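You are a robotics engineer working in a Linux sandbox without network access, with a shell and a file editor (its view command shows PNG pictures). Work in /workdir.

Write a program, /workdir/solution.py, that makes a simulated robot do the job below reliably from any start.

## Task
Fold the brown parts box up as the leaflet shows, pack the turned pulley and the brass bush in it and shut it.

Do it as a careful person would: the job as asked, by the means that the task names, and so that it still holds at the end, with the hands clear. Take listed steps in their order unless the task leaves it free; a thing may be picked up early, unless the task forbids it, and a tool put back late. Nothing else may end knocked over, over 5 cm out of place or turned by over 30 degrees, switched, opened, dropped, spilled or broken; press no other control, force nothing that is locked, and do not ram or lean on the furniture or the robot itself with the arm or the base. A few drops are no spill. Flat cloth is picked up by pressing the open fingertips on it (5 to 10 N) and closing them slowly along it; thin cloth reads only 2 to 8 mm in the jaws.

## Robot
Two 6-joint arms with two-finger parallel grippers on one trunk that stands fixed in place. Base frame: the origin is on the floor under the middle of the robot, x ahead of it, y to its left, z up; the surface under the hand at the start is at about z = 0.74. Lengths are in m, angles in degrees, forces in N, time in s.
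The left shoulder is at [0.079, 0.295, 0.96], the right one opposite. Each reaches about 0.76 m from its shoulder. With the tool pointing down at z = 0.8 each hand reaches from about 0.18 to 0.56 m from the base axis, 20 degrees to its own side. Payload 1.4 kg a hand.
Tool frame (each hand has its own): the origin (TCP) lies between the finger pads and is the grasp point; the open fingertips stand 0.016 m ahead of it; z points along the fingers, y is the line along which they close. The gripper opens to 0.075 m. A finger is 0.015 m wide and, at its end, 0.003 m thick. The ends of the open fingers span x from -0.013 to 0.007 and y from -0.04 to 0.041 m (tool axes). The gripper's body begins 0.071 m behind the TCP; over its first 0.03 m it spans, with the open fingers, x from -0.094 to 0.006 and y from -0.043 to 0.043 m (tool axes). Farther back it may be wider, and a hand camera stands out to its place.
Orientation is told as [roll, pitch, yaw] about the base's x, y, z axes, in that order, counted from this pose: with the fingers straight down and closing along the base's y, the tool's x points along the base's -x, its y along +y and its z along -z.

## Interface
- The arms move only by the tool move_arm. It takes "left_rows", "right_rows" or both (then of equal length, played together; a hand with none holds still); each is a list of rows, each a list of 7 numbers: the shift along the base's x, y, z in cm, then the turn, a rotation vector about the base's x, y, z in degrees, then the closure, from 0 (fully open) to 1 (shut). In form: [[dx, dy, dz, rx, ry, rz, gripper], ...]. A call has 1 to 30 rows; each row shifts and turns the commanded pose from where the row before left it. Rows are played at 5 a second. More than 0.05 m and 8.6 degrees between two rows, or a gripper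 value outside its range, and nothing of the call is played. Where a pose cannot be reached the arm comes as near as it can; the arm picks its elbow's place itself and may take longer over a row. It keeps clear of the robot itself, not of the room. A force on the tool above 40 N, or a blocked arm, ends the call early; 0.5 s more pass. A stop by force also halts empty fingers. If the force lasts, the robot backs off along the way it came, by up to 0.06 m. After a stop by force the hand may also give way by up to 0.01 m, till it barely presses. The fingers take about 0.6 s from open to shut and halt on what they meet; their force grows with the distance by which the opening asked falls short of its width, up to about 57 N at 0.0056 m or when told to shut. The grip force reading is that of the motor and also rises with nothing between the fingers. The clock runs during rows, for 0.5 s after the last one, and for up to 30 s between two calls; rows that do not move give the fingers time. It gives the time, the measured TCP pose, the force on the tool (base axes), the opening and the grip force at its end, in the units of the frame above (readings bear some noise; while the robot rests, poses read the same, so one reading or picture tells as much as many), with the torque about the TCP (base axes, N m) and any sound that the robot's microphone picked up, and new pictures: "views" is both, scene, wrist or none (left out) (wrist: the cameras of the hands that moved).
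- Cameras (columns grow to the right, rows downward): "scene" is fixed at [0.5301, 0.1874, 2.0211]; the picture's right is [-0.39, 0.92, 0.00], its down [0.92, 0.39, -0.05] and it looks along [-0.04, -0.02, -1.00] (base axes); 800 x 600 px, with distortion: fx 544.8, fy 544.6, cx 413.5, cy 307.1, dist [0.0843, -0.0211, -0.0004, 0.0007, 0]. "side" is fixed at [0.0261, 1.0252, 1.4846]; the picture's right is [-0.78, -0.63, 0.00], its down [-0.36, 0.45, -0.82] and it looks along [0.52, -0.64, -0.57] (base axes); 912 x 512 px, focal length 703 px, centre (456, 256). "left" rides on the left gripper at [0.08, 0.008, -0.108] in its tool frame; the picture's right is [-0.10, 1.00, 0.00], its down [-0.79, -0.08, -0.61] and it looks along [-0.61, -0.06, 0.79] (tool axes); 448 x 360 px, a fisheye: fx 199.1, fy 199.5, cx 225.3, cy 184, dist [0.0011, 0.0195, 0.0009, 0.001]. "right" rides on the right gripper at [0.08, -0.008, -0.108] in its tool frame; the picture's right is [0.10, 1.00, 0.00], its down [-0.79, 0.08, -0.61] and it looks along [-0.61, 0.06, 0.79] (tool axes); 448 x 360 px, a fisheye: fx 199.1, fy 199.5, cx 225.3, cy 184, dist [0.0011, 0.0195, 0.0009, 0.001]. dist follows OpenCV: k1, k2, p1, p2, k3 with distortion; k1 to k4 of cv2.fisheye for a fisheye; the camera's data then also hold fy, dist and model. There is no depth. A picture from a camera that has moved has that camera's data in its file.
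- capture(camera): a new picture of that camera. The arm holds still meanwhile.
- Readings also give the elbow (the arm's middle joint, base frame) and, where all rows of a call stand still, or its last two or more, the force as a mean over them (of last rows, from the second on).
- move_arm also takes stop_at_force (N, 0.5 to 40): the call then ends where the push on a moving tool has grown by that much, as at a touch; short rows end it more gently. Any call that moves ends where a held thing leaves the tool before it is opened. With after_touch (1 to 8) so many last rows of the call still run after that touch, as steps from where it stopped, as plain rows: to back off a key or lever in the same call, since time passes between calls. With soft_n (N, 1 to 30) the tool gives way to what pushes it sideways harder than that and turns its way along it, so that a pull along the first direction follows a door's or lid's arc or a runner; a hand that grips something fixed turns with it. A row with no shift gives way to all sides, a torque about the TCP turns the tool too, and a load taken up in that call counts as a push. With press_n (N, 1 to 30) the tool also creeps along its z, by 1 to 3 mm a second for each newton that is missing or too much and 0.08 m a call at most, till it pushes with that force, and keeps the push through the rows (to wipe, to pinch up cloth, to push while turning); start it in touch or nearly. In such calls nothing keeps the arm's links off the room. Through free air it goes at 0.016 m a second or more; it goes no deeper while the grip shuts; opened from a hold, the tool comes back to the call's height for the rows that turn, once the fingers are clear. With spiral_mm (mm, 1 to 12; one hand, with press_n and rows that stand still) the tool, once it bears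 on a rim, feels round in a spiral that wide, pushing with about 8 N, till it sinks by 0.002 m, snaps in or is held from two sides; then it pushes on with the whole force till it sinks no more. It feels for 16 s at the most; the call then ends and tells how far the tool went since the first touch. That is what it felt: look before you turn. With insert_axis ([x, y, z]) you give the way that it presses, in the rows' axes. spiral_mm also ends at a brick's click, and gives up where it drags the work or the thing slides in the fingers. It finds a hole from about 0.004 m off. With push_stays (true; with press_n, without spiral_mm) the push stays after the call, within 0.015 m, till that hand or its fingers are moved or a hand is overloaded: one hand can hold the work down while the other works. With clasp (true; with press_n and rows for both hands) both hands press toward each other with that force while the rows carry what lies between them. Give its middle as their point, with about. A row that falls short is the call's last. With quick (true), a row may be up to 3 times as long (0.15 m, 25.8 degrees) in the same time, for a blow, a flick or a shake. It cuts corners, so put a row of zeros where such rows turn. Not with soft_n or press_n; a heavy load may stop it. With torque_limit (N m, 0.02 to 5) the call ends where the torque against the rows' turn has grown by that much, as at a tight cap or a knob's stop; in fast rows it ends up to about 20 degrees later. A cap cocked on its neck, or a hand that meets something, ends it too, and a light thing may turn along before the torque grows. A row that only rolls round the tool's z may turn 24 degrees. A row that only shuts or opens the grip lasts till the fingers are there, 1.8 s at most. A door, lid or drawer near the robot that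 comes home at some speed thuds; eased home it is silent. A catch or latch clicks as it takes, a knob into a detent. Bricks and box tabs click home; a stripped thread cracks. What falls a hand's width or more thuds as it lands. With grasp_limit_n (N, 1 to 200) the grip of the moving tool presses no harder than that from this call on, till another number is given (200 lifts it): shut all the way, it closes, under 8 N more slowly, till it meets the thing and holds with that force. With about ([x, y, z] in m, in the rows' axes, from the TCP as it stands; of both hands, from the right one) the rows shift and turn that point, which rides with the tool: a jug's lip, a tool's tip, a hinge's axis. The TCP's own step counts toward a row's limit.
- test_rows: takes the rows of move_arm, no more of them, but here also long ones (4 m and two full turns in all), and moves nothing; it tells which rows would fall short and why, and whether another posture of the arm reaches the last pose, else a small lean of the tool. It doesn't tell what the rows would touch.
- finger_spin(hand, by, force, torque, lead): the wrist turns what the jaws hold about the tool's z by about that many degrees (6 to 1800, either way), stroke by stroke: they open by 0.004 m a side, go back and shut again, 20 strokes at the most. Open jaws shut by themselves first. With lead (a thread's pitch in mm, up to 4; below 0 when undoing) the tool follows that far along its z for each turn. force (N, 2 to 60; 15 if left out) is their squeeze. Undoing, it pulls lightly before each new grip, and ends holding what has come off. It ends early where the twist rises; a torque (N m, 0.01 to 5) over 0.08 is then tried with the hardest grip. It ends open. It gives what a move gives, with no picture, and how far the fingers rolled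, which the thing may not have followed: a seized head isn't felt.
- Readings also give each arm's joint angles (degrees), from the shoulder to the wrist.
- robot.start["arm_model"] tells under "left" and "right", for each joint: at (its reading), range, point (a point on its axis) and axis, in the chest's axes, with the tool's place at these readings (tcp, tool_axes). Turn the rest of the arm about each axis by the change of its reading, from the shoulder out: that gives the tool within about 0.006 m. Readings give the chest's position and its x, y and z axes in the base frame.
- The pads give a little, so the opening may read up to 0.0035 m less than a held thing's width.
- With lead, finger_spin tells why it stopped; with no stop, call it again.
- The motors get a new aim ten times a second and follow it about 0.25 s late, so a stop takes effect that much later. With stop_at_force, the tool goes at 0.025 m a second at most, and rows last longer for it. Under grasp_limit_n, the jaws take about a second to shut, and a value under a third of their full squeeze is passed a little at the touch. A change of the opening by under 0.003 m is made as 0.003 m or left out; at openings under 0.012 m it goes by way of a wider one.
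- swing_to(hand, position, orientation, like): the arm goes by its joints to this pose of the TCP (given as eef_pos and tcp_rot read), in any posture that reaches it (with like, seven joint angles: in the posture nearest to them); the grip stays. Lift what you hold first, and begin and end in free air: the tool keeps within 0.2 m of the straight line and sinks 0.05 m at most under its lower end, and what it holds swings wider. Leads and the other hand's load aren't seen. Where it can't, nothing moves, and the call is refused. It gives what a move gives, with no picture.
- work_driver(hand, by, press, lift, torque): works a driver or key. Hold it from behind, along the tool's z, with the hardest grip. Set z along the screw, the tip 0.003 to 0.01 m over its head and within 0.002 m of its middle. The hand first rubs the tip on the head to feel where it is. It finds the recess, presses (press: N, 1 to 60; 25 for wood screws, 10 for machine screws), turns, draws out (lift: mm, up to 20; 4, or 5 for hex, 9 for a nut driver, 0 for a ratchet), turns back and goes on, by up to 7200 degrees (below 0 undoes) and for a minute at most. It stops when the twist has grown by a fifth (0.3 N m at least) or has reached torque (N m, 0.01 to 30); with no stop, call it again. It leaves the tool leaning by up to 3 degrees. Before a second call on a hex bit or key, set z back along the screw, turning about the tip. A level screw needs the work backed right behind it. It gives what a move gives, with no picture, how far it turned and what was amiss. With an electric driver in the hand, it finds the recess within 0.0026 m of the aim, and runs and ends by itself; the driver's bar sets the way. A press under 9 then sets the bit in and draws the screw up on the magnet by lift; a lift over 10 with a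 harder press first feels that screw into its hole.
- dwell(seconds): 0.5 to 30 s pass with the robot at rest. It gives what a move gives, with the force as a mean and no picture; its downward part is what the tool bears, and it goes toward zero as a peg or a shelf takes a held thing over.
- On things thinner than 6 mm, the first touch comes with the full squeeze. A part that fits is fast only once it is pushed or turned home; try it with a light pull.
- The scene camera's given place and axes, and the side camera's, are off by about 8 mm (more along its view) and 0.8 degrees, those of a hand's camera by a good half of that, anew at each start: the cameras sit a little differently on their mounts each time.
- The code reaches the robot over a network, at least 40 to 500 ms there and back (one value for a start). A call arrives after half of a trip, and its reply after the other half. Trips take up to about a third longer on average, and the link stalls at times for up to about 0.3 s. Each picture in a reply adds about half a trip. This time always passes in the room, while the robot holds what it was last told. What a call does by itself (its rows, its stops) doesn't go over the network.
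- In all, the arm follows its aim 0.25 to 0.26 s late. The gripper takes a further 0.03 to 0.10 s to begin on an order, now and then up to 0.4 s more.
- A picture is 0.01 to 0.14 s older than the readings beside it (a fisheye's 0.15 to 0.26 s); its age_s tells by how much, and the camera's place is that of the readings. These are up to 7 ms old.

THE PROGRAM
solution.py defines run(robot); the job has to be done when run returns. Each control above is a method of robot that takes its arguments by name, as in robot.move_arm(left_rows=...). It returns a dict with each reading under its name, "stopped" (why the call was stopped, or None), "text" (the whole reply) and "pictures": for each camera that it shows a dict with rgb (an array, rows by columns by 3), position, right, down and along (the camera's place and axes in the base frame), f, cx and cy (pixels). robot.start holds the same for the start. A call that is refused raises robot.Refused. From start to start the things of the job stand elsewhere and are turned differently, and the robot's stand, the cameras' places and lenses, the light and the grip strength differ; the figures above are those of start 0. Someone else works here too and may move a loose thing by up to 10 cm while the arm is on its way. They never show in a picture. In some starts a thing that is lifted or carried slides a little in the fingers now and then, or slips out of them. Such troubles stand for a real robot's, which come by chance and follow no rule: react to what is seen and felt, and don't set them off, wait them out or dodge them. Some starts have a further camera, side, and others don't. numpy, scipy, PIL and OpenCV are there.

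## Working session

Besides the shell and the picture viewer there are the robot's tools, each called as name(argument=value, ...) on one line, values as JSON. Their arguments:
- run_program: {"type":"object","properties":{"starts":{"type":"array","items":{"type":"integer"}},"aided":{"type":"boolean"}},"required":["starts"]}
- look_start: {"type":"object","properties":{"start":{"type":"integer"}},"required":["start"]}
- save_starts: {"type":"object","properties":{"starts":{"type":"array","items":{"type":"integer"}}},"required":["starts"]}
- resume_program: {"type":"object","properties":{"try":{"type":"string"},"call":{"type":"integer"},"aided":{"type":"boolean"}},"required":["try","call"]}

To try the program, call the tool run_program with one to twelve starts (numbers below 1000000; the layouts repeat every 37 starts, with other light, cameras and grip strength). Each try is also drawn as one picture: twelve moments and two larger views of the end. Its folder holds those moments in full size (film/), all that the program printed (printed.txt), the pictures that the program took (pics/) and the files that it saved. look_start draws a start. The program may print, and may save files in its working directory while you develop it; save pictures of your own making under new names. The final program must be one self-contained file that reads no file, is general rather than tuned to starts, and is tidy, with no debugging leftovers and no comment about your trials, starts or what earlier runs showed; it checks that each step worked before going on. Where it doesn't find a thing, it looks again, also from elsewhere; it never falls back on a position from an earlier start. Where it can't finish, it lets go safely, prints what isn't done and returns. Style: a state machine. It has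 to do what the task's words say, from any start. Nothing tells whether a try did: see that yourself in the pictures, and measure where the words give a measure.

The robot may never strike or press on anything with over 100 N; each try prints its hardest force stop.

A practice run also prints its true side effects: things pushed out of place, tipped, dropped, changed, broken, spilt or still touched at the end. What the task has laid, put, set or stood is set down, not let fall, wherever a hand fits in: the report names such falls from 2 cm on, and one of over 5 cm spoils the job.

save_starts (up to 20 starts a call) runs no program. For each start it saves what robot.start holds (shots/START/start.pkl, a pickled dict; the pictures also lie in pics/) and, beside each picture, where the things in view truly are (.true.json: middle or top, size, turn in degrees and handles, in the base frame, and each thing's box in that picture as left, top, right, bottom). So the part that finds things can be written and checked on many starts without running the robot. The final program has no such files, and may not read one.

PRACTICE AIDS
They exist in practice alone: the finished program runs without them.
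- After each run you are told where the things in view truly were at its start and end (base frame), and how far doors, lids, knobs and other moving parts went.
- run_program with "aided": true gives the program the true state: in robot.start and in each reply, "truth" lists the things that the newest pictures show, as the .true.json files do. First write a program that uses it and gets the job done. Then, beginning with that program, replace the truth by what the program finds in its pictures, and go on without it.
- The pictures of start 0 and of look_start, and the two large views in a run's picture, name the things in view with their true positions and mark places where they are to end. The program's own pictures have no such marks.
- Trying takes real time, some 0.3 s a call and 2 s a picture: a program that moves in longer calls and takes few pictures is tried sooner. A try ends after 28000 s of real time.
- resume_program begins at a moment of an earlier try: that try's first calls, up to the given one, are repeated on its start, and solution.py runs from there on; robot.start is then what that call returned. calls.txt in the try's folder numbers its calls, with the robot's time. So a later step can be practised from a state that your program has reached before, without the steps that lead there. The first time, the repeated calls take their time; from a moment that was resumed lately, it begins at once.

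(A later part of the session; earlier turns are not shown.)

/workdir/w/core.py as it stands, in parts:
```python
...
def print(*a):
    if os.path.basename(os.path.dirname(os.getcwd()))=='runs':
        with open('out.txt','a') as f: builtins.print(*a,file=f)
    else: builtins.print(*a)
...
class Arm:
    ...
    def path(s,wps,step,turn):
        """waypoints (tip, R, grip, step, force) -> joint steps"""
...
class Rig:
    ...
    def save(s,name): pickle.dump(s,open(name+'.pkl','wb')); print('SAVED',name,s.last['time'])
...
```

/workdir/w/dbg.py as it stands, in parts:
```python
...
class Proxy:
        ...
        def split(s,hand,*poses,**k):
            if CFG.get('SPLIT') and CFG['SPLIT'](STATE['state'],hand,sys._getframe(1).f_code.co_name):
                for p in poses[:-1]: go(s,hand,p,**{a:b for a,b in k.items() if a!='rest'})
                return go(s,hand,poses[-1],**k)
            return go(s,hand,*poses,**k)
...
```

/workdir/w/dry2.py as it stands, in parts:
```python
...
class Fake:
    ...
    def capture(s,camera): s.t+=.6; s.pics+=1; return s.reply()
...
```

View /workdir/runs/139_start4025/film.png

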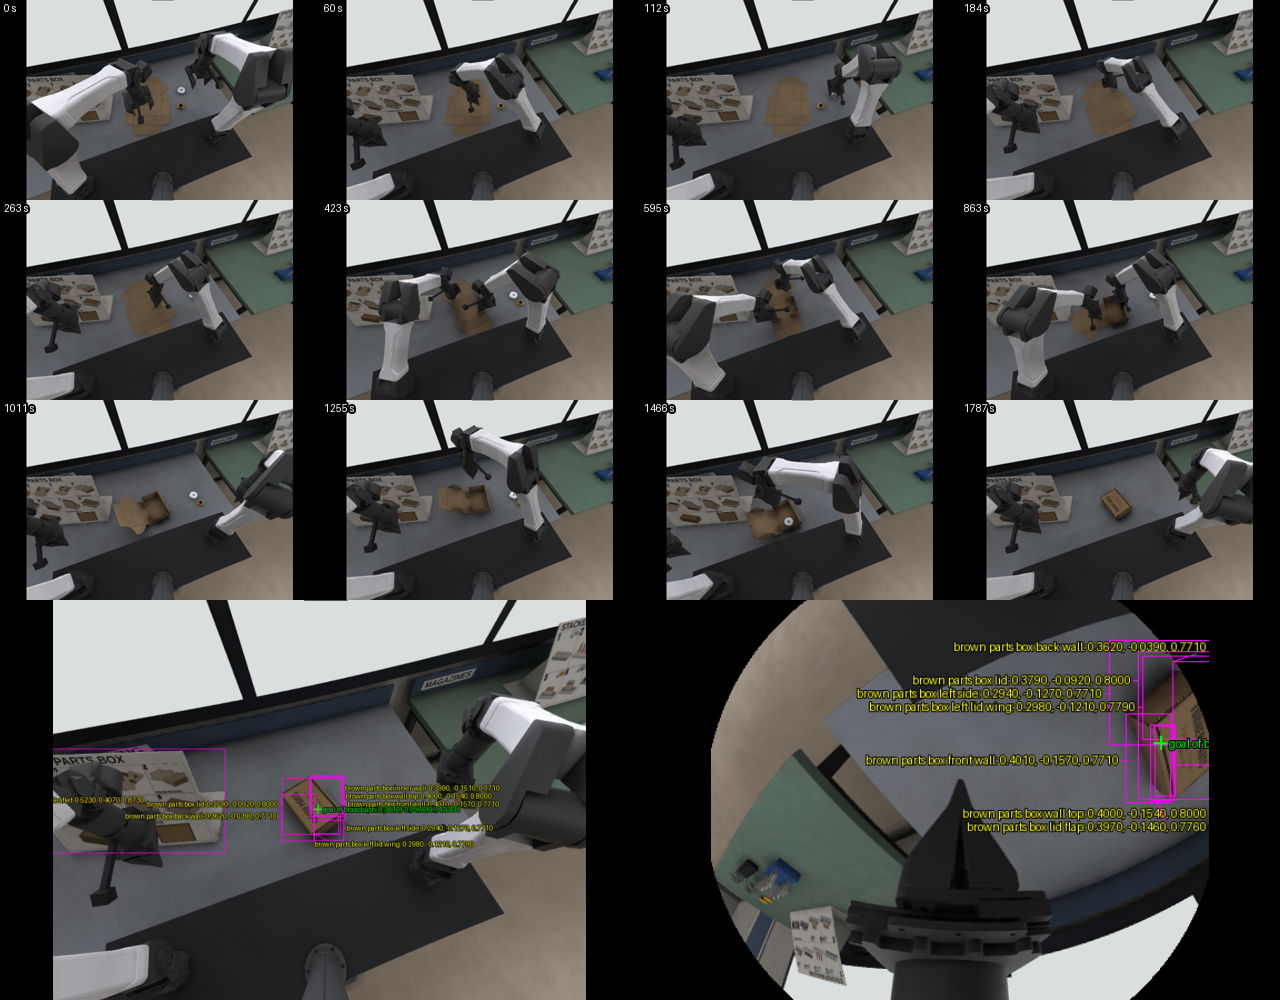

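```bash
cd /workdir && awk '$1>=540{printf "%s:%s:%s ", $1,int($2),substr($4,1,2)}' runs/139_start4025/calls.txt; echo; ls runs/139_start4025/pics | grep png | awk -F_ '$1>=600' | tr '\n' ' '; cat runs/139_start4025/pics/$(ls runs/139_start4025/pics | grep json | tail -1); cat src/b_arm.py
```

```text
540:1310:mo 541:1319:dw 542:1321:mo 543:1322:mo 544:1324:mo 545:1327:mo 546:1330:mo 547:1333:mo 548:1333:ca 549:1338:mo 550:1344:mo 551:1346:mo 552:1346:ca 553:1349:mo 554:1350:mo 555:1352:mo 556:1353:mo 557:1355:mo 558:1358:mo 559:1358:ca 560:1360:mo 561:1361:mo 562:1362:ca 563:1363:mo 564:1367:mo 565:1367:ca 566:1368:mo 567:1370:mo 568:1370:ca 569:1373:mo 570:1373:ca 571:1375:mo 572:1377:mo 573:1380:mo 574:1381:mo 575:1383:mo 576:1386:mo 577:1389:mo 578:1390:mo 579:1391:sw 580:1392:mo 581:1393:sw 582:1394:mo 583:1396:mo 584:1398:mo 585:1399:sw 586:1400:sw 587:1401:mo 588:1405:mo 589:1406:mo 590:1410:mo 591:1410:ca 592:1412:mo 593:1414:mo 594:1414:ca 595:1416:mo 596:1418:mo 597:1418:ca 598:1421:mo 599:1422:ca 600:1423:mo 601:1424:mo 602:1425:sw 603:1427:mo 604:1428:mo 605:1430:mo 606:1431:sw 607:1432:sw 608:1433:mo 609:1437:mo 610:1439:mo 611:1446:mo 612:1448:mo 613:1448:ca 614:1450:mo 615:1452:mo 616:1454:mo 617:1456:mo 618:1458:mo 619:1461:mo 620:1461:ca 621:1464:mo 622:1465:mo 623:1465:ca 624:1467:mo 625:1469:mo 626:1469:ca 627:1470:mo 628:1472:mo 629:1472:ca 630:1475:mo 631:1475:ca 632:1477:mo 633:1478:mo 634:1479:sw 635:1480:mo 636:1482:mo 637:1484:mo 638:1485:sw 639:1486:sw 640:1486:mo 641:1491:mo 642:1493:mo 643:1500:mo 644:1502:mo 645:1502:ca 646:1504:mo 647:1506:mo 648:1510:mo 649:1511:mo 650:1512:mo 651:1516:mo 652:1516:ca 653:1518:mo 654:1520:mo 655:1520:ca 656:1522:mo 657:1524:mo 658:1524:ca 659:1527:mo 660:1527:ca 661:1528:mo 662:1530:mo 663:1530:ca 664:1533:mo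 665:1534:ca 666:1535:mo 667:1536:mo 668:1537:sw 669:1539:mo 670:1540:mo 671:1542:mo 672:1543:sw 673:1544:sw 674:1545:mo 675:1549:mo 676:1551:mo 677:1558:mo 678:1559:mo 679:1559:ca 680:1561:mo 681:1563:mo 682:1565:mo 683:1566:mo 684:1567:mo 685:1571:mo 686:1571:ca 687:1573:mo 688:1574:mo 689:1574:ca 690:1575:mo 691:1577:mo 692:1577:ca 693:1578:mo 694:1580:mo 695:1580:ca 696:1583:mo 697:1583:ca 698:1585:mo 699:1586:mo 700:1587:sw 701:1589:mo 702:1590:mo 703:1592:mo 704:1593:sw 705:1594:sw 706:1595:mo 707:1598:mo 708:1600:mo 709:1605:mo 710:1605:ca 711:1608:mo 712:1610:mo 713:1613:mo 714:1614:mo 715:1615:mo 716:1620:mo 717:1620:ca 718:1621:mo 719:1623:mo 720:1623:ca 721:1624:mo 722:1626:mo 723:1627:ca 724:1628:mo 725:1630:mo 726:1630:ca 727:1633:mo 728:1633:ca 729:1635:mo 730:1637:mo 731:1639:mo 732:1640:mo 733:1642:mo 734:1644:mo 735:1646:mo 736:1648:mo 737:1649:mo 738:1651:mo 739:1652:mo 740:1654:mo 741:1654:ca 742:1655:mo 743:1657:mo 744:1657:ca 745:1659:mo 746:1662:mo 747:1662:ca 748:1663:mo 749:1665:mo 750:1665:ca 751:1668:mo 752:1668:ca 753:1670:mo 754:1672:mo 755:1676:mo 756:1677:mo 757:1679:mo 758:1683:mo 759:1685:mo 760:1687:mo 761:1688:mo 762:1690:mo 763:1691:mo 764:1693:mo 765:1693:ca 766:1696:mo 767:1700:mo 768:1701:ca 769:1706:mo 770:1709:mo 771:1709:ca 772:1712:mo 773:1714:mo 774:1717:mo 775:1719:mo 776:1723:mo 777:1725:mo 778:1726:mo 779:1729:mo 780:1731:mo 781:1732:ca 782:1737:mo 783:1742:mo 784:1743:mo 785:1745:mo 786:1747:mo 787:1748:mo 788:1750:mo 789:1751:mo 790:1753:mo 791:1754:mo 792:1755:mo 793:1756:mo 794:1757:mo 795:1759:mo 796:1761:mo 797:1770:dw 798:1772:mo 799:1774:mo 800:1780:mo 801:1780:ca 802:1786:mo 
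604_left.png 608_right.png 615_right.png 618_right.png 621_right.png 624_right.png 626_right.png 648_right.png 651_right.png 654_right.png 656_right.png 670_right.png 677_right.png 681_right.png 684_right.png 687_right.png 689_right.png 703_right.png 710_right.png 713_right.png 716_right.png 718_right.png 721_right.png 723_right.png 738_right.png 745_right.png 748_right.png 751_right.png 754_right.png 756_right.png 769_right.png 776_right.png 779_right.png 783_right.png 786_right.png 788_right.png 801_right.png 804_right.png 807_right.png 810_right.png 812_right.png 825_right.png 828_left.png 831_right.png 842_right.png 862_left.png {"position": [0.2087, 0.0463, 1.0433], "right": [0.935, 0.3541, 0.0172], "down": [0.208, -0.5873, 0.7822], "along": [0.287, -0.7278, -0.6228], "f": 199.1, "cx": 225.3, "cy": 184.0, "fy": 199.5, "dist": [0.0011, 0.0195, 0.0009, 0.001], "model": "fisheye", "age_s": 0.188}# ---------------------------------------------------------------- the arms

DOWN = np.diag([-1., 1, -1])
FULL_OPENING = 75.2
TIP = vec(-2, 0, 16)
NO_FORCE = np.zeros(3)

# A waypoint: the tool's `point` goes to `at` in steps of `step` and exerts `force` there.
Pose = namedtuple('Pose', 'at turn opening force step point', defaults=(None, NO_FORCE, 30, TIP))
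Step = namedtuple('Step', 'joints opening force point')

# Balls (x, y, z, radius) round the hand's outermost parts in the tool frame, then the radii of those round the arm.
HAND_BALLS = np.array([
    (-2, 0, 8, 6), (-37, 10, -43, 5), (-37, -10, -43, 5), (2, 68, -54, 4), (2, -68, -54, 4), (-95, 58, -61, 5),
    (-95, -58, -61, 5), (-66, 68, -56, 3), (-66, -68, -56, 3), (-49, 0, -157, 34), (96, 0, -118, 7),
    (33, 0, -120, 7), (-35, 0, -198, 39), (-95, 0, -104, 7), (-2, 0, -25, 6)], float)
RADII = np.r_[HAND_BALLS[:, 3], 33, 36, 50, 38, 36, 83]
TRUNK_FRONT, TRUNK_BOTTOM, TRUNK_TOP = 158, 45, 149


def pointing(heading, lean=0, toward=X, tilt=0):
    """Fingers down, the camera behind them as seen along `heading`; then they are swung by `lean` toward a
    direction and by `tilt` toward the heading."""
    ahead = vec(cos(heading), sin(heading))
    return rotation(cross(ahead, Z) * tilt) @ rotation(cross(toward, Z) * lean) @ about_z(heading) @ DOWN


def pad_point(turn, toward, opening):
    """The lowest corner of the pad of the finger that lies in that direction, in the tool frame."""
    return TIP + vec(5 * np.clip(-turn[2, 0] / .1, 0, 1), np.sign(turn[:, 1] @ toward) * opening / 2)


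def in_world(place, pose):
    R = about_z(place[2])
    return pose._replace(at=R @ pose.at + vec(*place[:2]), turn=R @ pose.turn, force=R @ pose.force)


def stated_camera(picture):
    axes = nearest_rotation([picture[axis] for axis in ('right', 'down', 'along')]).T
    return np.array(picture['position']) * 1e3 - TABLE_TOP, axes


class Arm:
    """One arm: its kinematics with calibrated errors, and what it was last told."""

    # Joint offsets 6, sag 3, backlash 6, camera turn 3 and shift 3, mount tilt 2 and shift 3, link lengths 2.
    ERROR_SPREAD = np.r_[1, 1, 1, 2, 2, 2, .1, .15, .6, [.1] * 6, [.45] * 3, 2, 2, 4, .6, .6, 2, 2, 2, 1.5, 1.5]
    USUAL_ERRORS = np.r_[[0] * 6, .03, 0, .4, -.15, -.05, -.03, -.06, -.1, -.08, [0] * 13]
    STIFFNESS = np.radians([80e3, 80e3, 80e3, 10e3, 10e3, 10e3])
    FRICTION_LAG = np.array([.35, 1.2, .8, .75, .75, .62])
    DROOP = np.array([.1, .15, .1, 0, 0, .1])
    JOINTS = [0, 1, 3, 4, 5, 6]
    SHOULDER, UPPER_ARM, FOREARM, WRIST, WRIST_IN_TOOL = 20, 264, 252, 74, vec(-44, 0, -167)

    def __init__(self, hand, start):
        model = start['arm_model'][hand]
        chest = np.array(start['chest position']) * 1e3 - TABLE_TOP
        self.hand = hand
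        self.zero = np.array(model['at'])[self.JOINTS]
        self.low, self.high = np.array(model['range'])[self.JOINTS].T
        self.points = np.array(model['point'])[self.JOINTS] * 1e3 + chest
        self.axes = np.array(model['axis'])[self.JOINTS]
        self.axes /= norm(self.axes)[:, None]
        self.tcp = np.array(model['tcp']) * 1e3 + chest, nearest_rotation(np.transpose(model['tool_axes']))
        self.root = vec(*self.points[0, :2], self.points[1, 2])
        self.zero_angles = self.unfold(*self.tcp)[0]
        self.signs = np.sign([self.unfold(*self.chain(self.zero + nudge)[:2])[0] @ nudge - self.zero_angles @ nudge
                              for nudge in np.eye(6)])
        self.errors = self.USUAL_ERRORS.copy()
        self.joints, self.backlash = self.zero.copy(), np.zeros(6)
        self.read(start)
        self.aim = Step(self.joints, FULL_OPENING, NO_FORCE, TIP)
        self.forget_command()
        (eye, axes), (position, R) = stated_camera(start['pictures'][hand]), self.reading
        self.mount, self.table_colours = (R.T @ (eye - position), R.T @ axes), []

    def chain(self, joints):
        """Nominal TCP position and orientation, with the joints' axes and points."""
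        R, shift, axes, points = np.eye(3), np.zeros(3), np.empty((6, 3)), np.empty((6, 3))
        for i in range(6):
            axes[i], points[i] = R @ self.axes[i], R @ self.points[i] + shift
            R = R @ rotation(self.axes[i] * (joints[i] - self.zero[i]))
            shift = points[i] - R @ self.points[i]
        return R @ self.tcp[0] + shift, R @ self.tcp[1], axes, points

    def true(self, joints, backlash=0, errors=None):
        """The same with the calibrated errors."""
        errors = self.errors if errors is None else errors
        _, R, axes, points = self.chain(joints)
        centres = np.array([points[1:3].mean(0), points[2:4].mean(0), points[4], points[5] + 20 * R[:, 2]])
        weights = np.array([11.8, 9.8, 4.4, 10.8])
        bend = errors[:6] + errors[9:15] * backlash
        for i in 1, 2, 3:
            bend[i] += errors[5 + i] * axes[i] @ cross(Z, weights[i - 1:] @ (centres[i - 1:] - points[i])) / 1e3
        tcp, R, axes, points = self.chain(joints + bend)
        tcp = tcp + errors[26:] / (self.UPPER_ARM, self.FOREARM) @ np.diff(points[1:4], axis=0)
        tilt = rotation(vec(*errors[21:23]))
        return tilt @ (tcp - points[0]) + points[0] + errors[23:26], tilt @ R, axes, points

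    def camera(self, joints, backlash, errors=None):
        errors = self.errors if errors is None else errors
        tcp, R = self.true(joints, backlash, errors)[:2]
        return tcp + R @ (self.mount[0] + errors[18:21]), R @ self.mount[1] @ rotation(errors[15:18])

    def solve(self, tcp, R, joints, model, rounds=40):
        """Joint angles near the given ones for a TCP pose, and by how much they miss it."""
        for _ in range(rounds):
            now, R_now, axes, points = model(joints)
            miss = np.r_[tcp - now, 200 * np.radians(turn_of(R @ R_now.T))]
            if norm(miss) < .03:
                break
            J = np.hstack([cross(axes, now - points), 200 * axes]).T
            change = np.degrees(J.T @ np.linalg.solve(J @ J.T + 20 * np.eye(6), miss))
            joints = np.clip(joints + change * min(1, 23 / abs(change).max()), self.low + 1.2, self.high - 1.2)
        return joints, norm(miss)

    def unfold(self, tcp, R):
        """Closed-form posture for TCP poses (..., 3): its angles, the balls round the arm and the reach to spare."""
        along = R[..., 2]
        wrist = tcp + R @ self.WRIST_IN_TOOL
        azimuth = atan2(wrist[..., 1] - self.root[1], wrist[..., 0] - self.root[0])
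        outward, sideways = about_z(azimuth)[..., 0], about_z(azimuth)[..., 1]
        pitch = atan2(dot(along, outward), -along[..., 2])
        forward = outward * cos(pitch)[..., None] + Z * sin(pitch)[..., None]
        link = cross(forward, -sideways)
        knuckle, shoulder = wrist - self.WRIST * link, self.root + self.SHOULDER * outward
        line = knuckle - shoulder
        a, b, c = self.UPPER_ARM, self.FOREARM, np.clip(norm(line), 30, self.UPPER_ARM + self.FOREARM - .1)
        slope = atan2(line[..., 2], dot(line, outward))
        upper = slope + np.degrees(np.arccos((a * a + c * c - b * b) / (2 * a * c)))
        lower = slope - np.degrees(np.arccos((b * b + c * c - a * a) / (2 * b * c)))
        angles = np.stack([azimuth, upper, upper - lower, lower - pitch,
                           atan2(dot(along, sideways), dot(along, link)),
                           atan2(dot(R[..., 1], forward), -dot(R[..., 0], forward))], -1)
        forearm = outward * cos(lower)[..., None] + Z * sin(lower)[..., None]
        arm = [*(knuckle + down * link + ahead * forward for down, ahead in ((87, 66), (55, 63), (2, 3))),
               *(knuckle - back * forearm + up * cross(forearm, sideways)
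                 for back, up in ((51, 19), (105, 29), (229, 42)))]
        hand = tcp[..., None, :] + HAND_BALLS[:, :3] @ R.swapaxes(-1, -2)
        return angles, np.concatenate([hand, np.stack(arm, -2)], -2), a + b - norm(line)

    def posture(self, tcp, R):
        """Joint angles for TCP poses, the balls round the arm, and how many mm it is from its limits and the trunk."""
        angles, balls, spare = self.unfold(tcp, R)
        joints = self.zero + self.signs * (angles - self.zero_angles) - self.errors[:6]
        slack = np.minimum(joints - self.low, self.high - joints).min(-1)
        ahead, beyond = balls[..., 0] - TRUNK_FRONT, np.maximum(balls[..., 2] - TRUNK_TOP, TRUNK_BOTTOM - balls[..., 2])
        trunk = np.hypot(np.maximum(ahead, 0), np.maximum(beyond, 0)) + np.minimum(np.maximum(ahead, beyond), 0)
        return joints, balls, np.minimum(np.minimum(spare, 3 * (slack - 2)), (trunk - RADII).min(-1) - 6)

    def joints_for(self, pose, near=None):
        tcp = pose.at - pose.turn @ pose.point
        near = np.clip(self.posture(tcp, pose.turn)[0], self.low, self.high) if near is None else near
        joints, miss = self.solve(tcp, pose.turn, near, self.true)
        if miss > 6:
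            raise NoWay(f'the {self.hand} hand cannot reach {np.rint(pose.at)}')
        return joints

    def read(self, reply):
        roll, pitch, yaw = reply[self.hand + '_tcp_rot']
        self.reading = (np.array(reply[self.hand + '_eef_pos']) * 1e3 - TABLE_TOP,
                        rotation(Z * yaw) @ rotation(Y * pitch) @ rotation(X * roll) @ DOWN)
        joints = np.array(reply[self.hand + '_joint angles'])[self.JOINTS]
        finer = self.solve(*self.reading, joints, self.chain, 5)[0]
        joints = finer if abs(finer - joints).max() < 1.2 else joints
        self.backlash = np.clip(self.backlash + (joints - self.joints) / .25, -1, 1)
        self.joints, self.opening = joints, reply[self.hand + '_opening'] * 1e3

    def forget_command(self):
        """The robot counts the next rows from where the arm is."""
        self.command, self.heading_on = self.reading, np.zeros(6)

    def measured(self, point=TIP):
        tcp, R = self.true(self.joints, self.backlash)[:2]
        return Pose(tcp + R @ point, R, self.opening, point=point)

    def aimed(self, point=TIP):
        tcp, R = self.true(self.aim.joints)[:2]
        return Pose(tcp + R @ point, R, self.aim.opening, point=point)

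    def steps(self, poses, last=None):
        """Straight moves through world poses, cut into steps of one row each."""
        last, steps = last or self.aim, []
        for pose in poses:
            tcp, R = self.true(last.joints)[:2]
            at, turn, force, opening = tcp + R @ pose.point, turn_of(pose.turn @ R.T), last.force, pose.opening
            needed = norm(pose.at - at) / pose.step, norm(turn) / 7.5, norm(pose.force - force) / 4
            count = np.ceil(max(*needed, 1) - .01)
            for part in np.arange(1, count + 1) / count:
                between = pose._replace(at=at + (pose.at - at) * part, turn=rotation(turn * part) @ R)
                last = Step(self.joints_for(between, last.joints), last.opening if opening is None else opening,
                            force + (pose.force - force) * part, pose.point)
                steps.append(last)
        return steps

    def row(self, step):
        """The shift (cm) and turn for a step; the command leads it by what friction and the force take."""
        self.heading_on = np.clip(self.heading_on + (step.joints - self.aim.joints) / .1, -1, 1)
        self.aim = step
        tcp, R, axes, points = self.chain(step.joints)
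        torque = cross(axes, tcp + R @ step.point - points) @ step.force
        lead = self.heading_on * self.FRICTION_LAG - self.DROOP + torque / self.STIFFNESS
        before, self.command = self.command, self.chain(step.joints + lead)[:2]
        return np.r_[(self.command[0] - before[0]) / 10, turn_of(self.command[1] @ before[1].T)]


def gap_between(balls, other_balls):
    """The least distance between two arms."""
    return (norm(balls[..., :, None, :] - other_balls[..., None, :, :]) - RADII[:, None] - RADII).min((-1, -2))
```

```bash
cd /workdir && cat > solution.py <<'E'
def run(robot):
    print(robot.start['text'])
E
cat w/cfg_full.py; cat build; sed -n 1,231p src/f_poses.py | grep -n -A14 "def part_in_box\|^PACKING_TILT\|^PARTS\|def round_part"; grep -n -B2 -A8 "^PARTS" src/*.py
```

```text
TRACE='push_blank carry_box poke fold_over turn_ear turn_in pick set_down back_off raise_back_wall tuck seat_tabs'.split()
PEEK='poke turn_ear fold_over raise_back_wall set_down tuck'.split()
GO=('shut','roll','back_wall','wings_and_flap'); PEEKGO=()
CAM='scene'
MAXSET=6
def patch(dbg):
    import prog
    dbg.traced(prog.Job,'hold',after=lambda s,res,hand,pose,*a,**k: pose.at[2]>50 and dbg.log('HOLD',dbg.STATE['state'],pose.at,s.tip(hand)-pose.at,'op',s.arms[hand].opening),quiet=True)
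    dbg.traced(prog.Rig,'wait',after=lambda s,res,t: t==8 and dbg.STATE['state'] in('back_wall','wings_and_flap') and dbg.peek('held'),quiet=True)
#!/bin/bash
# ./build        -> dev stub (w/dbg.py + w/cfg.py drive w/prog.py);  ./build final -> clean file
cd /workdir; cat src/[a-y]_*.py > w/prog.py
if [ "$1" = final ]; then cp w/prog.py solution.py; else printf "import sys\nsys.path.insert(0, '/workdir/w')\ndef run(robot):\n    import dbg\n    dbg.run(robot)\n" > solution.py; fi
222:def round_part(at, height, heading, tilt):
223-    """Open jaws round a part that lies on the table."""
224-    turn = pointing(heading, tilt=tilt)
225-    return Pose(at + vec(*5 * turn[:2, 2], height), turn, FULL_OPENING, step=8)
226-
227-
228:def part_in_box(part, at, tilt=PACKING_TILT, heading=0):
229-    return Pose(at + Z * (CARD + part.grip), pointing(heading, tilt=tilt), step=8)
230-
231-
src/d_track.py-108-
src/d_track.py-109-Part = namedtuple('Part', 'name height grip width flange bore rings chroma slot')
src/d_track.py:110:PARTS = (Part('pulley', 17, 4, 54.5, 54.5, 3, (8, 12), (-.12, .09), vec(-36, 3)),
src/d_track.py-111-         Part('bush', 18, 8.5, 37, 46.5, 7, (15, 17), (.17, 1), vec(30, 3)))
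src/d_track.py-112-PACKING_TILT = 15
src/d_track.py-113-
src/d_track.py-114-
src/d_track.py-115-def find_part(view, part, middle, reach, allowed):
src/d_track.py-116-    """Looks for the part's dark bore in a ring of its metal. Gives its place and how clearly it shows."""
src/d_track.py-117-    def metal_at(radius, angle):
src/d_track.py-118-        return np.roll(metal, (round(radius * cos(angle) / cell), round(radius * sin(angle) / cell)), (0, 1))
```

resume_program(try="139_start4025", call=578, aided=true)

```text
start 4025: the program ran to its end; ended at 1391 s after 0 calls; force stops 0; side effects: pk pulley is still touched; picture: runs/140_start4025/film.png
truly, at the start (base frame, m): brown parts box middle [0.38, -0.04, 0.741], turned -109.0 degrees; turned pulley middle [0.439, -0.313, 0.748], turned -30.0 degrees; brown parts box inside top [0.381, -0.04, 0.743], turned -109.0 degrees; brass bush middle [0.318, -0.257, 0.749], turned 129.0 degrees; brown parts box wall top middle [0.264, 0.001, 0.741], turned to -0.0 degrees (shut 90.0, open 0.0); brown parts box front wall middle [0.294, -0.01, 0.741], turned to -0.0 degrees (shut 90.0, open 0.0); brown parts box inner wall middle [0.234, 0.012, 0.741], turned to -0.0 degrees (shut 90.0, open 0.0); brown parts box right front ear middle [0.257, -0.124, 0.741], turned to -0.0 degrees (shut 90.0, open 0.0); brown parts box left front ear middle [0.337, 0.103, 0.741], turned to -0.0 degrees (shut 90.0, open 0.0); brown parts box right side middle [0.34, -0.154, 0.741], turned to -0.0 degrees (shut 90.0, open 0.0); brown parts box left side middle [0.42, 0.074, 0.741], turned to -0.0 degrees (shut 90.0, open 0.0); brown parts box right back ear middle [0.423, -0.182, 0.741], turned to 0.0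 degrees (shut 90.0, open 0.0); brown parts box back wall middle [0.466, -0.07, 0.741], turned to -0.0 degrees (shut 90.0, open 0.0); brown parts box left back ear middle [0.502, 0.045, 0.741], turned to 0.0 degrees (shut 90.0, open 0.0); brown parts box right lid wing middle [0.513, -0.201, 0.741], turned to 0.0 degrees (shut 90.0, open 0.0); brown parts box lid middle [0.546, -0.098, 0.741], turned to -0.0 degrees (shut 90.0, open 0.0)
truly, at the end (base frame, m): brown parts box middle [0.32, -0.092, 0.741], turned 9.0 degrees; turned pulley middle [0.277, -0.096, 0.761], turned -13.0 degrees; brown parts box inside top [0.32, -0.091, 0.743], turned 9.0 degrees; brass bush middle [0.297, -0.399, 0.749], turned 73.0 degrees; brown parts box left side middle [0.23, -0.107, 0.771], turned to 89.8 degrees (shut 90.0, open 0.0); brown parts box left back ear middle [0.249, -0.043, 0.771], turned to 87.7 degrees (shut 90.0, open 0.0); brown parts box left front ear middle [0.268, -0.16, 0.771], turned to 89.6 degrees (shut 90.0, open 0.0); brown parts box inner wall middle [0.329, -0.146, 0.771], turned to 92.7 degrees (shut 90.0, open 0.0); brown parts box front wall middle [0.33, -0.153, 0.771], turned to 89.5 degrees (shut 90.0, open 0.0); brown parts box wall top middle [0.329, -0.15, 0.8], turned to 86.6 degrees (shut 90.0, open 0.0); brown parts box back wall middle [0.307, -0.009, 0.759], turned to 37.6 degrees (shut 90.0, open 0.0); brown parts box right back ear middle [0.372, -0.023, 0.77], turned to 87.0 degrees (shut 90.0, open 0.0); brown parts box right front ear middle [0.391, -0.14, 0.77], turned to 89.6 degrees (shut 90.0, open 0.0); brown parts box right side middle [0.41, -0.078, 0.771], turned to 90.2 degrees (shut 90.0, open 0.0); brown parts box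 left lid wing middle [0.213, 0.034, 0.83], turned to 93.8 degrees (shut 90.0, open 0.0); brown parts box lid middle [0.296, 0.058, 0.812], turned to 0.3 degrees (shut 90.0, open 0.0)
truly, parts that move: brown parts box wall top turns from 90 (shut) to 0 (open) degrees: -0 at the start, -0 to 97.6 on the way, 86.6 at the end; brown parts box front wall turns from 90 (shut) to 0 (open) degrees: -0 at the start, -0.3 to 90.8 on the way, 89.5 at the end; brown parts box inner wall turns from 90 (shut) to 0 (open) degrees: -0 at the start, -0 to 110.6 on the way, 92.7 at the end; brown parts box right front ear turns from 90 (shut) to 0 (open) degrees: -0 at the start, -59.8 to 139.4 on the way, 89.6 at the end; brown parts box left front ear turns from 90 (shut) to 0 (open) degrees: -0 at the start, -29.1 to 139.1 on the way, 89.6 at the end; brown parts box right side turns from 90 (shut) to 0 (open) degrees: -0 at the start, -0 to 155.6 on the way, 90.2 at the end; brown parts box left side turns from 90 (shut) to 0 (open) degrees: -0 at the start, -0 to 147.3 on the way, 89.8 at the end; brown parts box right back ear turns from 90 (shut) to 0 (open) degrees: 0 at the start, -59.8 to 147 on the way, 87 at the end
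time: 1390.5
left_eef_pos: [0.2823, 0.295, 0.9219]
left_tcp_rot: [-0.3, 2.0, -2.6]
left_contact_force: [-0.8, 0.4, -0.6]
left_wrist_torque: [0.02, -0.02, 0.03]
left_opening: 0.0
left_finger_force: 39.5
left_joint angles: [1.3, 2.3, 0.0, 116.0, 63.7, 89.7, -1.3]
left_elbow: [0.0898, 0.299, 1.224]
right_eef_pos: [0.2782, -0.1051, 0.7671]
right_tcp_rot: [-2.9, -9.6, 10.3]
right_contact_force: [0.4, -3.0, 8.1]
right_wrist_torque: [0.01, 1.07, 0.17]
right_opening: 0.0547
right_finger_force: 51.4
right_joint angles: [41.6, 25.2, 0.0, 126.4, 21.7, 97.4, 31.1]
right_elbow: [0.1589, -0.212, 1.1989]
right hand out of reach, approached as far as the arm can: row 4 (row 4: the arm would meet the robot's body; short by 0.003 m and 0.0 degrees)
right joints allow a turn about the tool's z of: [0.0, -160.0]
chest position: [0.0001, 0.0001, 0.96]
chest axes: [[1.0, 0.0, 0.0], [0.0, 1.0, 0.0], [0.0, 0.0, 1.0]]
head pan, tilt: [-17.8, 62.5]
```

```bash
cd /workdir && cp w/solution_139.py solution.py && cat src/[a-y]_*.py > w/prog.py && cat w/dry2.py | head -70; ls shots | head -3
```

```text
"""dry run of the program with an ideal fake robot and no vision"""
import sys,pickle,time,traceback; sys.path.insert(0,'/workdir/w')
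import prog,geo,numpy as np
from prog import *
class Fake:
    class Refused(Exception): pass
    def __init__(s,i):
        s.start=pickle.load(open(f'/workdir/shots/{i}/start.pkl','rb')); s.t=0; s.n=0; s.pics=0; s.mingap=(999,''); s.job=None; s.cmd={}; s.low={}; s.openings={h:75 for h in HANDS}
    def reply(s,**k):
        r=dict(s.start,stopped=None,text='heard: click, click' if any(f[0].f_code.co_name=='press_down' for f in traceback.walk_stack(None)) else '',time=s.t); s.n+=1
        for h,a in s.job.arms.items():
            p,R=a.chain(a.aim.joints)[:2]; R=R@DOWN
            r[h+'_eef_pos']=(p+TABLE_TOP)/1e3; r[h+'_tcp_rot']=[atan2(R[2,1],R[2,2]),atan2(-R[2,0],np.hypot(*R[:2,0])),atan2(R[1,0],R[0,0])]
            j=np.zeros(7); j[a.JOINTS]=a.aim.joints; r[h+'_joint angles']=j
            o=a.aim.opening
            if o<2:
                o=2; tip=a.aimed().at
                for f in traceback.walk_stack(None):
                    if f[0].f_code.co_name in('pick','set_down'): o=f[0].f_locals['part'].width
                    if f[0].f_code.co_name in('seat_tabs','back_wall') and h=='right' and not any(g[0].f_code.co_name=='pinch_card' for g in traceback.walk_stack(None)): o=9
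            r[h+'_opening']=o/1e3
        return r
    def move_arm(s,left_rows=None,right_rows=None,**k):
        for rows in left_rows,right_rows:
            if rows is not None:
                rows=np.array(rows); assert 1<=len(rows)<=30 and norm(rows[:,:3]).max()<5 and norm(rows[:,3:6]).max()<8.6 and 0<=rows[:,6].min() and rows[:,6].max()<=1
                n=len(rows)
        B=[]
        for h,rows in ('left',left_rows),('right',right_rows):
            a=s.job.arms[h]; p,R=s.cmd.setdefault(h,a.reading); L=[]
            for row in np.array(rows if rows is not None else [[0.]*7]):
                p,R=p+row[:3]*10,rotation(row[3:6])@R; L.append((p,R))
            s.cmd[h]=p,R; B.append(a.unfold(*map(np.array,zip(*L)))[1])
            if rows is not None:
                e,a.errors=a.errors,0*a.errors; m=a.posture(*map(np.array,zip(*L)))[2].min(); a.errors=e; lf=s.job.room.gap(B[-1]).min()
                for v,kind in (m,'body'),(lf-5,'leaflet'):
                    if v<-3:
                        w=' '.join([f[0].f_code.co_name+':%d'%f[1] for f in traceback.walk_stack(None) if 'prog' in f[0].f_code.co_filename and f[0].f_code.co_name not in('play','move','go','run','enter','<genexpr>','fly')][:2])
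                        s.low[h[0],kind,w]=min(round(v),s.low.get((h[0],kind,w),0))
        g=gap_between(*B).min()
        where=[f[0].f_code.co_name+':%d'%f[1] for f in traceback.walk_stack(None) if 'prog' in f[0].f_code.co_filename and f[0].f_code.co_name not in('play','move','go','run','enter','<genexpr>')][:3]
        if g<s.mingap[0]: s.mingap=(round(g),where)
        if g<22 and 'g' in sys.argv:
            G=norm(B[0][:,:,None]-B[1][:,None])-RADII[:,None]-RADII; print('   gap %.0f'%g,[int(k) for k in np.unravel_index(G.argmin(),G.shape)],len(G),where)
        s.t+=n/5+.9; return s.reply()
    def dwell(s,seconds): s.t+=seconds; return s.reply()
    def capture(s,camera): s.t+=.6; s.pics+=1; return s.reply()
    def swing_to(s,**k): return s.reply()
def main(i,verbose=False,real=None):
    T=geo.things(i); b=T['brown parts box']; true=np.r_[np.array(b['centre'][:2])*1e3,b['yaw']]
    parts={k:np.array(T[n]['centre'])*(1e3,1e3,0) for k,n in (('pulley','turned pulley'),('bush','brass bush'))}
    r=Fake(i); job=r.job=Job(r); V=[View(r.start['pictures'][k]) for k in ('scene','left','right')]
    draw=job.room.draw; job.room.draw=lambda views,place: draw(V*2,true)
    if real:
        c=[l.split()[0] for l in open(real+'/out.txt') if '===== clear' in l][0]; old=pickle.load(open(real+'/s_%s.pkl'%c,'rb'))[0]
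        old.room.draw([v.refresh() for v in old.views],old.box.place); job.room.inside,job.room.apart=old.room.inside,old.room.apart; job.room.draw=lambda *a:None; true=old.box.place
        for h in HANDS: job.arms[h].errors=old.arms[h].errors
    job.view=lambda hand: (r.capture(hand),(lambda v:(setattr(v,'arm',job.arms[hand]),v)[1])(copy(V[1])))[1]
    job.box.search=lambda views:[true]
    def locate(view,guesses=({},),calibrate=False):
        job.box.lessons[view.arm.hand]+=1
        for n in guesses[0]: job.box.angles.setdefault(n,0)
        return True
    job.box.locate=locate
    job.spot_part=lambda view,part,*a,**k: parts[part.name]
    sd=job.set_down
    def set_down(part,start,end,*a): sd(part,start,end,*a); parts[part.name]=end.at*(1,1,0); info.append('set %s %s'%(part.name[0],np.rint(end.at[:2])))
    job.set_down=set_down; info=[]; cnt=Counter()
    for n in 'push_blank','carry_box':
        def w(*a,f=getattr(job,n),n=n): cnt[n]+=1; f(*a); verbose and print(n,np.rint(job.box.place))
0
1
10
```

```bash
cd /workdir && awk '$1<=110{printf "%s:%s:%s ", $1,int($2),substr($4,1,2)}' runs/139_start4019/calls.txt; echo; ls runs/139_start4019/pics | grep png | awk -F_ '$1<=130' | tr '\n' ' '; cat runs/139_start4019/printed.txt
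```

```text
1:1:mo 2:4:mo 3:7:mo 4:7:ca 5:9:mo 6:9:ca 7:12:mo 8:13:ca 9:16:mo 10:16:ca 11:16:ca 12:29:mo 13:33:mo 14:33:ca 15:36:mo 16:36:ca 17:40:mo 18:40:ca 19:45:mo 20:45:ca 21:49:mo 22:53:mo 23:53:ca 24:56:mo 25:57:ca 26:61:mo 27:61:ca 28:66:mo 29:66:ca 30:80:mo 31:84:mo 32:84:ca 33:87:mo 34:87:ca 35:88:mo 36:90:mo 37:92:mo 38:93:mo 39:95:mo 40:96:sw 41:97:sw 42:98:mo 43:102:mo 44:103:mo 45:106:mo 46:107:ca 47:109:mo 48:109:ca 49:111:mo 50:113:mo 51:116:mo 52:117:mo 53:118:mo 54:121:mo 55:123:mo 56:124:mo 57:125:mo 58:127:mo 59:128:mo 60:131:mo 61:131:ca 62:134:mo 63:134:ca 64:136:mo 65:137:mo 66:141:mo 67:142:mo 68:143:mo 69:145:mo 70:146:mo 71:148:mo 72:149:mo 73:150:mo 74:153:mo 75:156:mo 76:157:ca 77:158:mo 78:161:mo 79:161:ca 80:169:mo 81:170:mo 82:172:mo 83:174:mo 84:174:ca 85:176:mo 86:178:mo 87:179:ca 88:186:mo 89:187:mo 90:189:mo 91:192:mo 92:193:ca 93:196:mo 94:202:mo 95:202:ca 96:207:mo 97:209:mo 98:213:mo 99:213:ca 100:218:mo 101:221:mo 102:221:ca 103:225:mo 104:225:ca 105:230:mo 106:230:ca 107:235:mo 108:236:ca 109:239:mo 110:239:ca 
000_left.png 000_right.png 000_scene.png 000_side.png 005_left.png 007_right.png 010_left.png 012_right.png 013_scene.png 017_left.png 020_left.png 022_left.png 025_left.png 029_right.png 031_right.png 034_right.png 037_right.png 041_right.png 044_right.png 059_right.png 062_right.png 078_right.png 080_right.png 095_left.png 099_left.png 105_left.png 109_left.png 115_left.png 119_right.png 123_right.png 127_left.png 130_left.png clear: stopped in row 4 (right hand): the force on the tool passed its limit at 40 N (the readings are from after the stop); the commanded pose is now the measured one
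The box is folded, packed and shut.
```

```bash
cd /workdir && cat > solution.py <<'E'
def run(robot):
    print(robot.start['text'])
    robot.capture(camera='right')
    robot.capture(camera='scene')
E

```

```text
(no output)
```

resume_program(try="139_start4019", call=36, aided=true)

```text
start 4019: the program ran to its end; ended at 91 s after 2 calls; force stops 1, the hardest at 40 N; side effects: none; picture: runs/141_start4019/film.png
truly, at the start (base frame, m): brown parts box middle [0.489, 0.135, 0.741], turned -160.0 degrees; turned pulley middle [0.27, -0.162, 0.748], turned 169.0 degrees; brown parts box inside top [0.49, 0.134, 0.743], turned -160.0 degrees; brass bush middle [0.368, -0.254, 0.749], turned -71.0 degrees; brown parts box right front ear middle [0.346, 0.177, 0.741], turned to -0.0 degrees (shut 90.0, open 0.0); brown parts box right side middle [0.376, 0.094, 0.741], turned to -0.0 degrees (shut 90.0, open 0.0); brown parts box right back ear middle [0.406, 0.012, 0.741], turned to 0.0 degrees (shut 90.0, open 0.0); brown parts box front wall middle [0.458, 0.221, 0.741], turned to -0.0 degrees (shut 90.0, open 0.0); brown parts box wall top middle [0.447, 0.251, 0.741], turned to -0.0 degrees (shut 90.0, open 0.0); brown parts box inner wall middle [0.436, 0.281, 0.741], turned to -0.0 degrees (shut 90.0, open 0.0); brown parts box back wall middle [0.52, 0.05, 0.741], turned to -0.0 degrees (shut 90.0, open 0.0); brown parts box right lid wing middle [0.449, -0.07, 0.741], turned to 0.0 degrees (shut 90.0, open 0.0); brown parts box left front ear middle [0.573, 0.259, 0.741], turned to -0.0 degrees (shut 90.0, open 0.0); brown parts box lid middle [0.549, -0.031, 0.741], turned to -0.0 degrees (shut 90.0, open 0.0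); brown parts box left side middle [0.603, 0.176, 0.741], turned to -0.0 degrees (shut 90.0, open 0.0); brown parts box left back ear middle [0.632, 0.094, 0.741], turned to 0.0 degrees (shut 90.0, open 0.0)
truly, at the end (base frame, m): brown parts box middle [0.489, 0.135, 0.741], turned -160.0 degrees; turned pulley middle [0.27, -0.162, 0.748], turned 169.0 degrees; brown parts box inside top [0.49, 0.134, 0.743], turned -160.0 degrees; brass bush middle [0.368, -0.254, 0.749], turned -71.0 degrees; brown parts box right lid wing middle [0.449, -0.07, 0.741], turned to 0.0 degrees (shut 90.0, open 0.0); brown parts box right back ear middle [0.406, 0.012, 0.741], turned to 0.0 degrees (shut 90.0, open 0.0); brown parts box right side middle [0.376, 0.094, 0.741], turned to -0.0 degrees (shut 90.0, open 0.0); brown parts box inner wall middle [0.436, 0.281, 0.741], turned to -0.0 degrees (shut 90.0, open 0.0); brown parts box lid middle [0.549, -0.031, 0.741], turned to -0.0 degrees (shut 90.0, open 0.0); brown parts box lid flap middle [0.577, -0.107, 0.741], turned to -0.0 degrees (shut 90.0, open 0.0); brown parts box right front ear middle [0.346, 0.177, 0.741], turned to -0.0 degrees (shut 90.0, open 0.0); brown parts box wall top middle [0.447, 0.251, 0.741], turned to -0.0 degrees (shut 90.0, open 0.0); brown parts box back wall middle [0.52, 0.05, 0.741], turned to -0.0 degrees (shut 90.0, open 0.0); brown parts box front wall middle [0.458, 0.221, 0.741], turned to -0.0 degrees (shut 90.0, open 0.0); brown parts box left lid wing middle [0.652, 0.004, 0.741], turned to 0.0 degrees (shut 90.0, open 0.0); brown parts box left front ear middle [0.573, 0.259, 0.741], turned to -0.0 degrees (shut 90.0, open 0.0)
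truly, parts that move: brown parts box right front ear turns from 90 (shut) to 0 (open) degrees: -0 at the start, -0 to -0 on the way, -0 at the end; brown parts box right side turns from 90 (shut) to 0 (open) degrees: -0 at the start, -0 to -0 on the way, -0 at the end; brown parts box right back ear turns from 90 (shut) to 0 (open) degrees: 0 at the start, 0 to 0 on the way, 0 at the end; brown parts box front wall turns from 90 (shut) to 0 (open) degrees: -0 at the start, -0 to -0 on the way, -0 at the end; brown parts box wall top turns from 90 (shut) to 0 (open) degrees: -0 at the start, -0 to -0 on the way, -0 at the end; brown parts box inner wall turns from 90 (shut) to 0 (open) degrees: -0 at the start, -0 to -0 on the way, -0 at the end; brown parts box back wall turns from 90 (shut) to 0 (open) degrees: -0 at the start, -0 to -0 on the way, -0 at the end; brown parts box right lid wing turns from 90 (shut) to 0 (open) degrees: 0 at the start, 0 to 0 on the way, 0 at the end
time: 90.5
left_eef_pos: [0.2283, 0.4203, 0.9271]
left_tcp_rot: [1.5, 1.1, 37.6]
left_contact_force: [-0.5, -0.1, -0.2]
left_wrist_torque: [0.0, 0.02, 0.0]
left_opening: 0.0
left_finger_force: 46.2
left_joint angles: [-34.9, -2.2, 0.0, 119.1, 64.3, 91.5, 2.7]
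left_elbow: [0.0678, 0.306, 1.2241]
right_eef_pos: [0.2595, -0.1521, 0.7633]
right_tcp_rot: [2.1, -18.7, 58.5]
right_contact_force: [-2.2, 1.0, 5.9]
right_wrist_torque: [-0.23, -0.26, 0.03]
right_opening: 0.0742
right_finger_force: 0.1
right_joint angles: [34.2, 13.4, 0.0, 147.1, 3.3, 80.5, -23.3]
right_elbow: [0.1271, -0.254, 1.217]
right joints allow a turn about the tool's z of: [20.0, -40.0]
chest position: [0.0001, 0.0002, 0.96]
chest axes: [[1.0, 0.0, 0.0001], [0.0, 1.0, -0.0001], [-0.0001, 0.0001, 1.0]]
stops so far: 1, the hardest at 40 N
stopped in row 4 (right hand): the force on the tool passed its limit at 40 N (the readings are from after the stop); the commanded pose is now the measured one
```

```bash
cd /workdir && cp w/solution_139.py solution.py && ls runs/141_start4019/pics && python3 - <<'E'
from PIL import Image, ImageDraw
import glob,os
fs=['runs/139_start4019/pics/%s_right.png'%n for n in('041','044')]+sorted(glob.glob('runs/141_start4019/pics/*_right.png'))[-1:]+['runs/139_start4019/pics/%s_right.png'%n for n in('059','062')]
W,H=448,360
im=Image.new('RGB',(W*3,H*2))
for k,f in enumerate(fs):
    a=Image.open(f).convert('RGB'); ImageDraw.Draw(a).text((4,4),f.split('/')[1][:3]+' '+os.path.basename(f),fill='yellow'); im.paste(a,(k%3*W,k//3*H))
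im.save('/tmp/v.png')
E
```

```text
048_right.json
048_right.png
049_scene.json
049_scene.png
```

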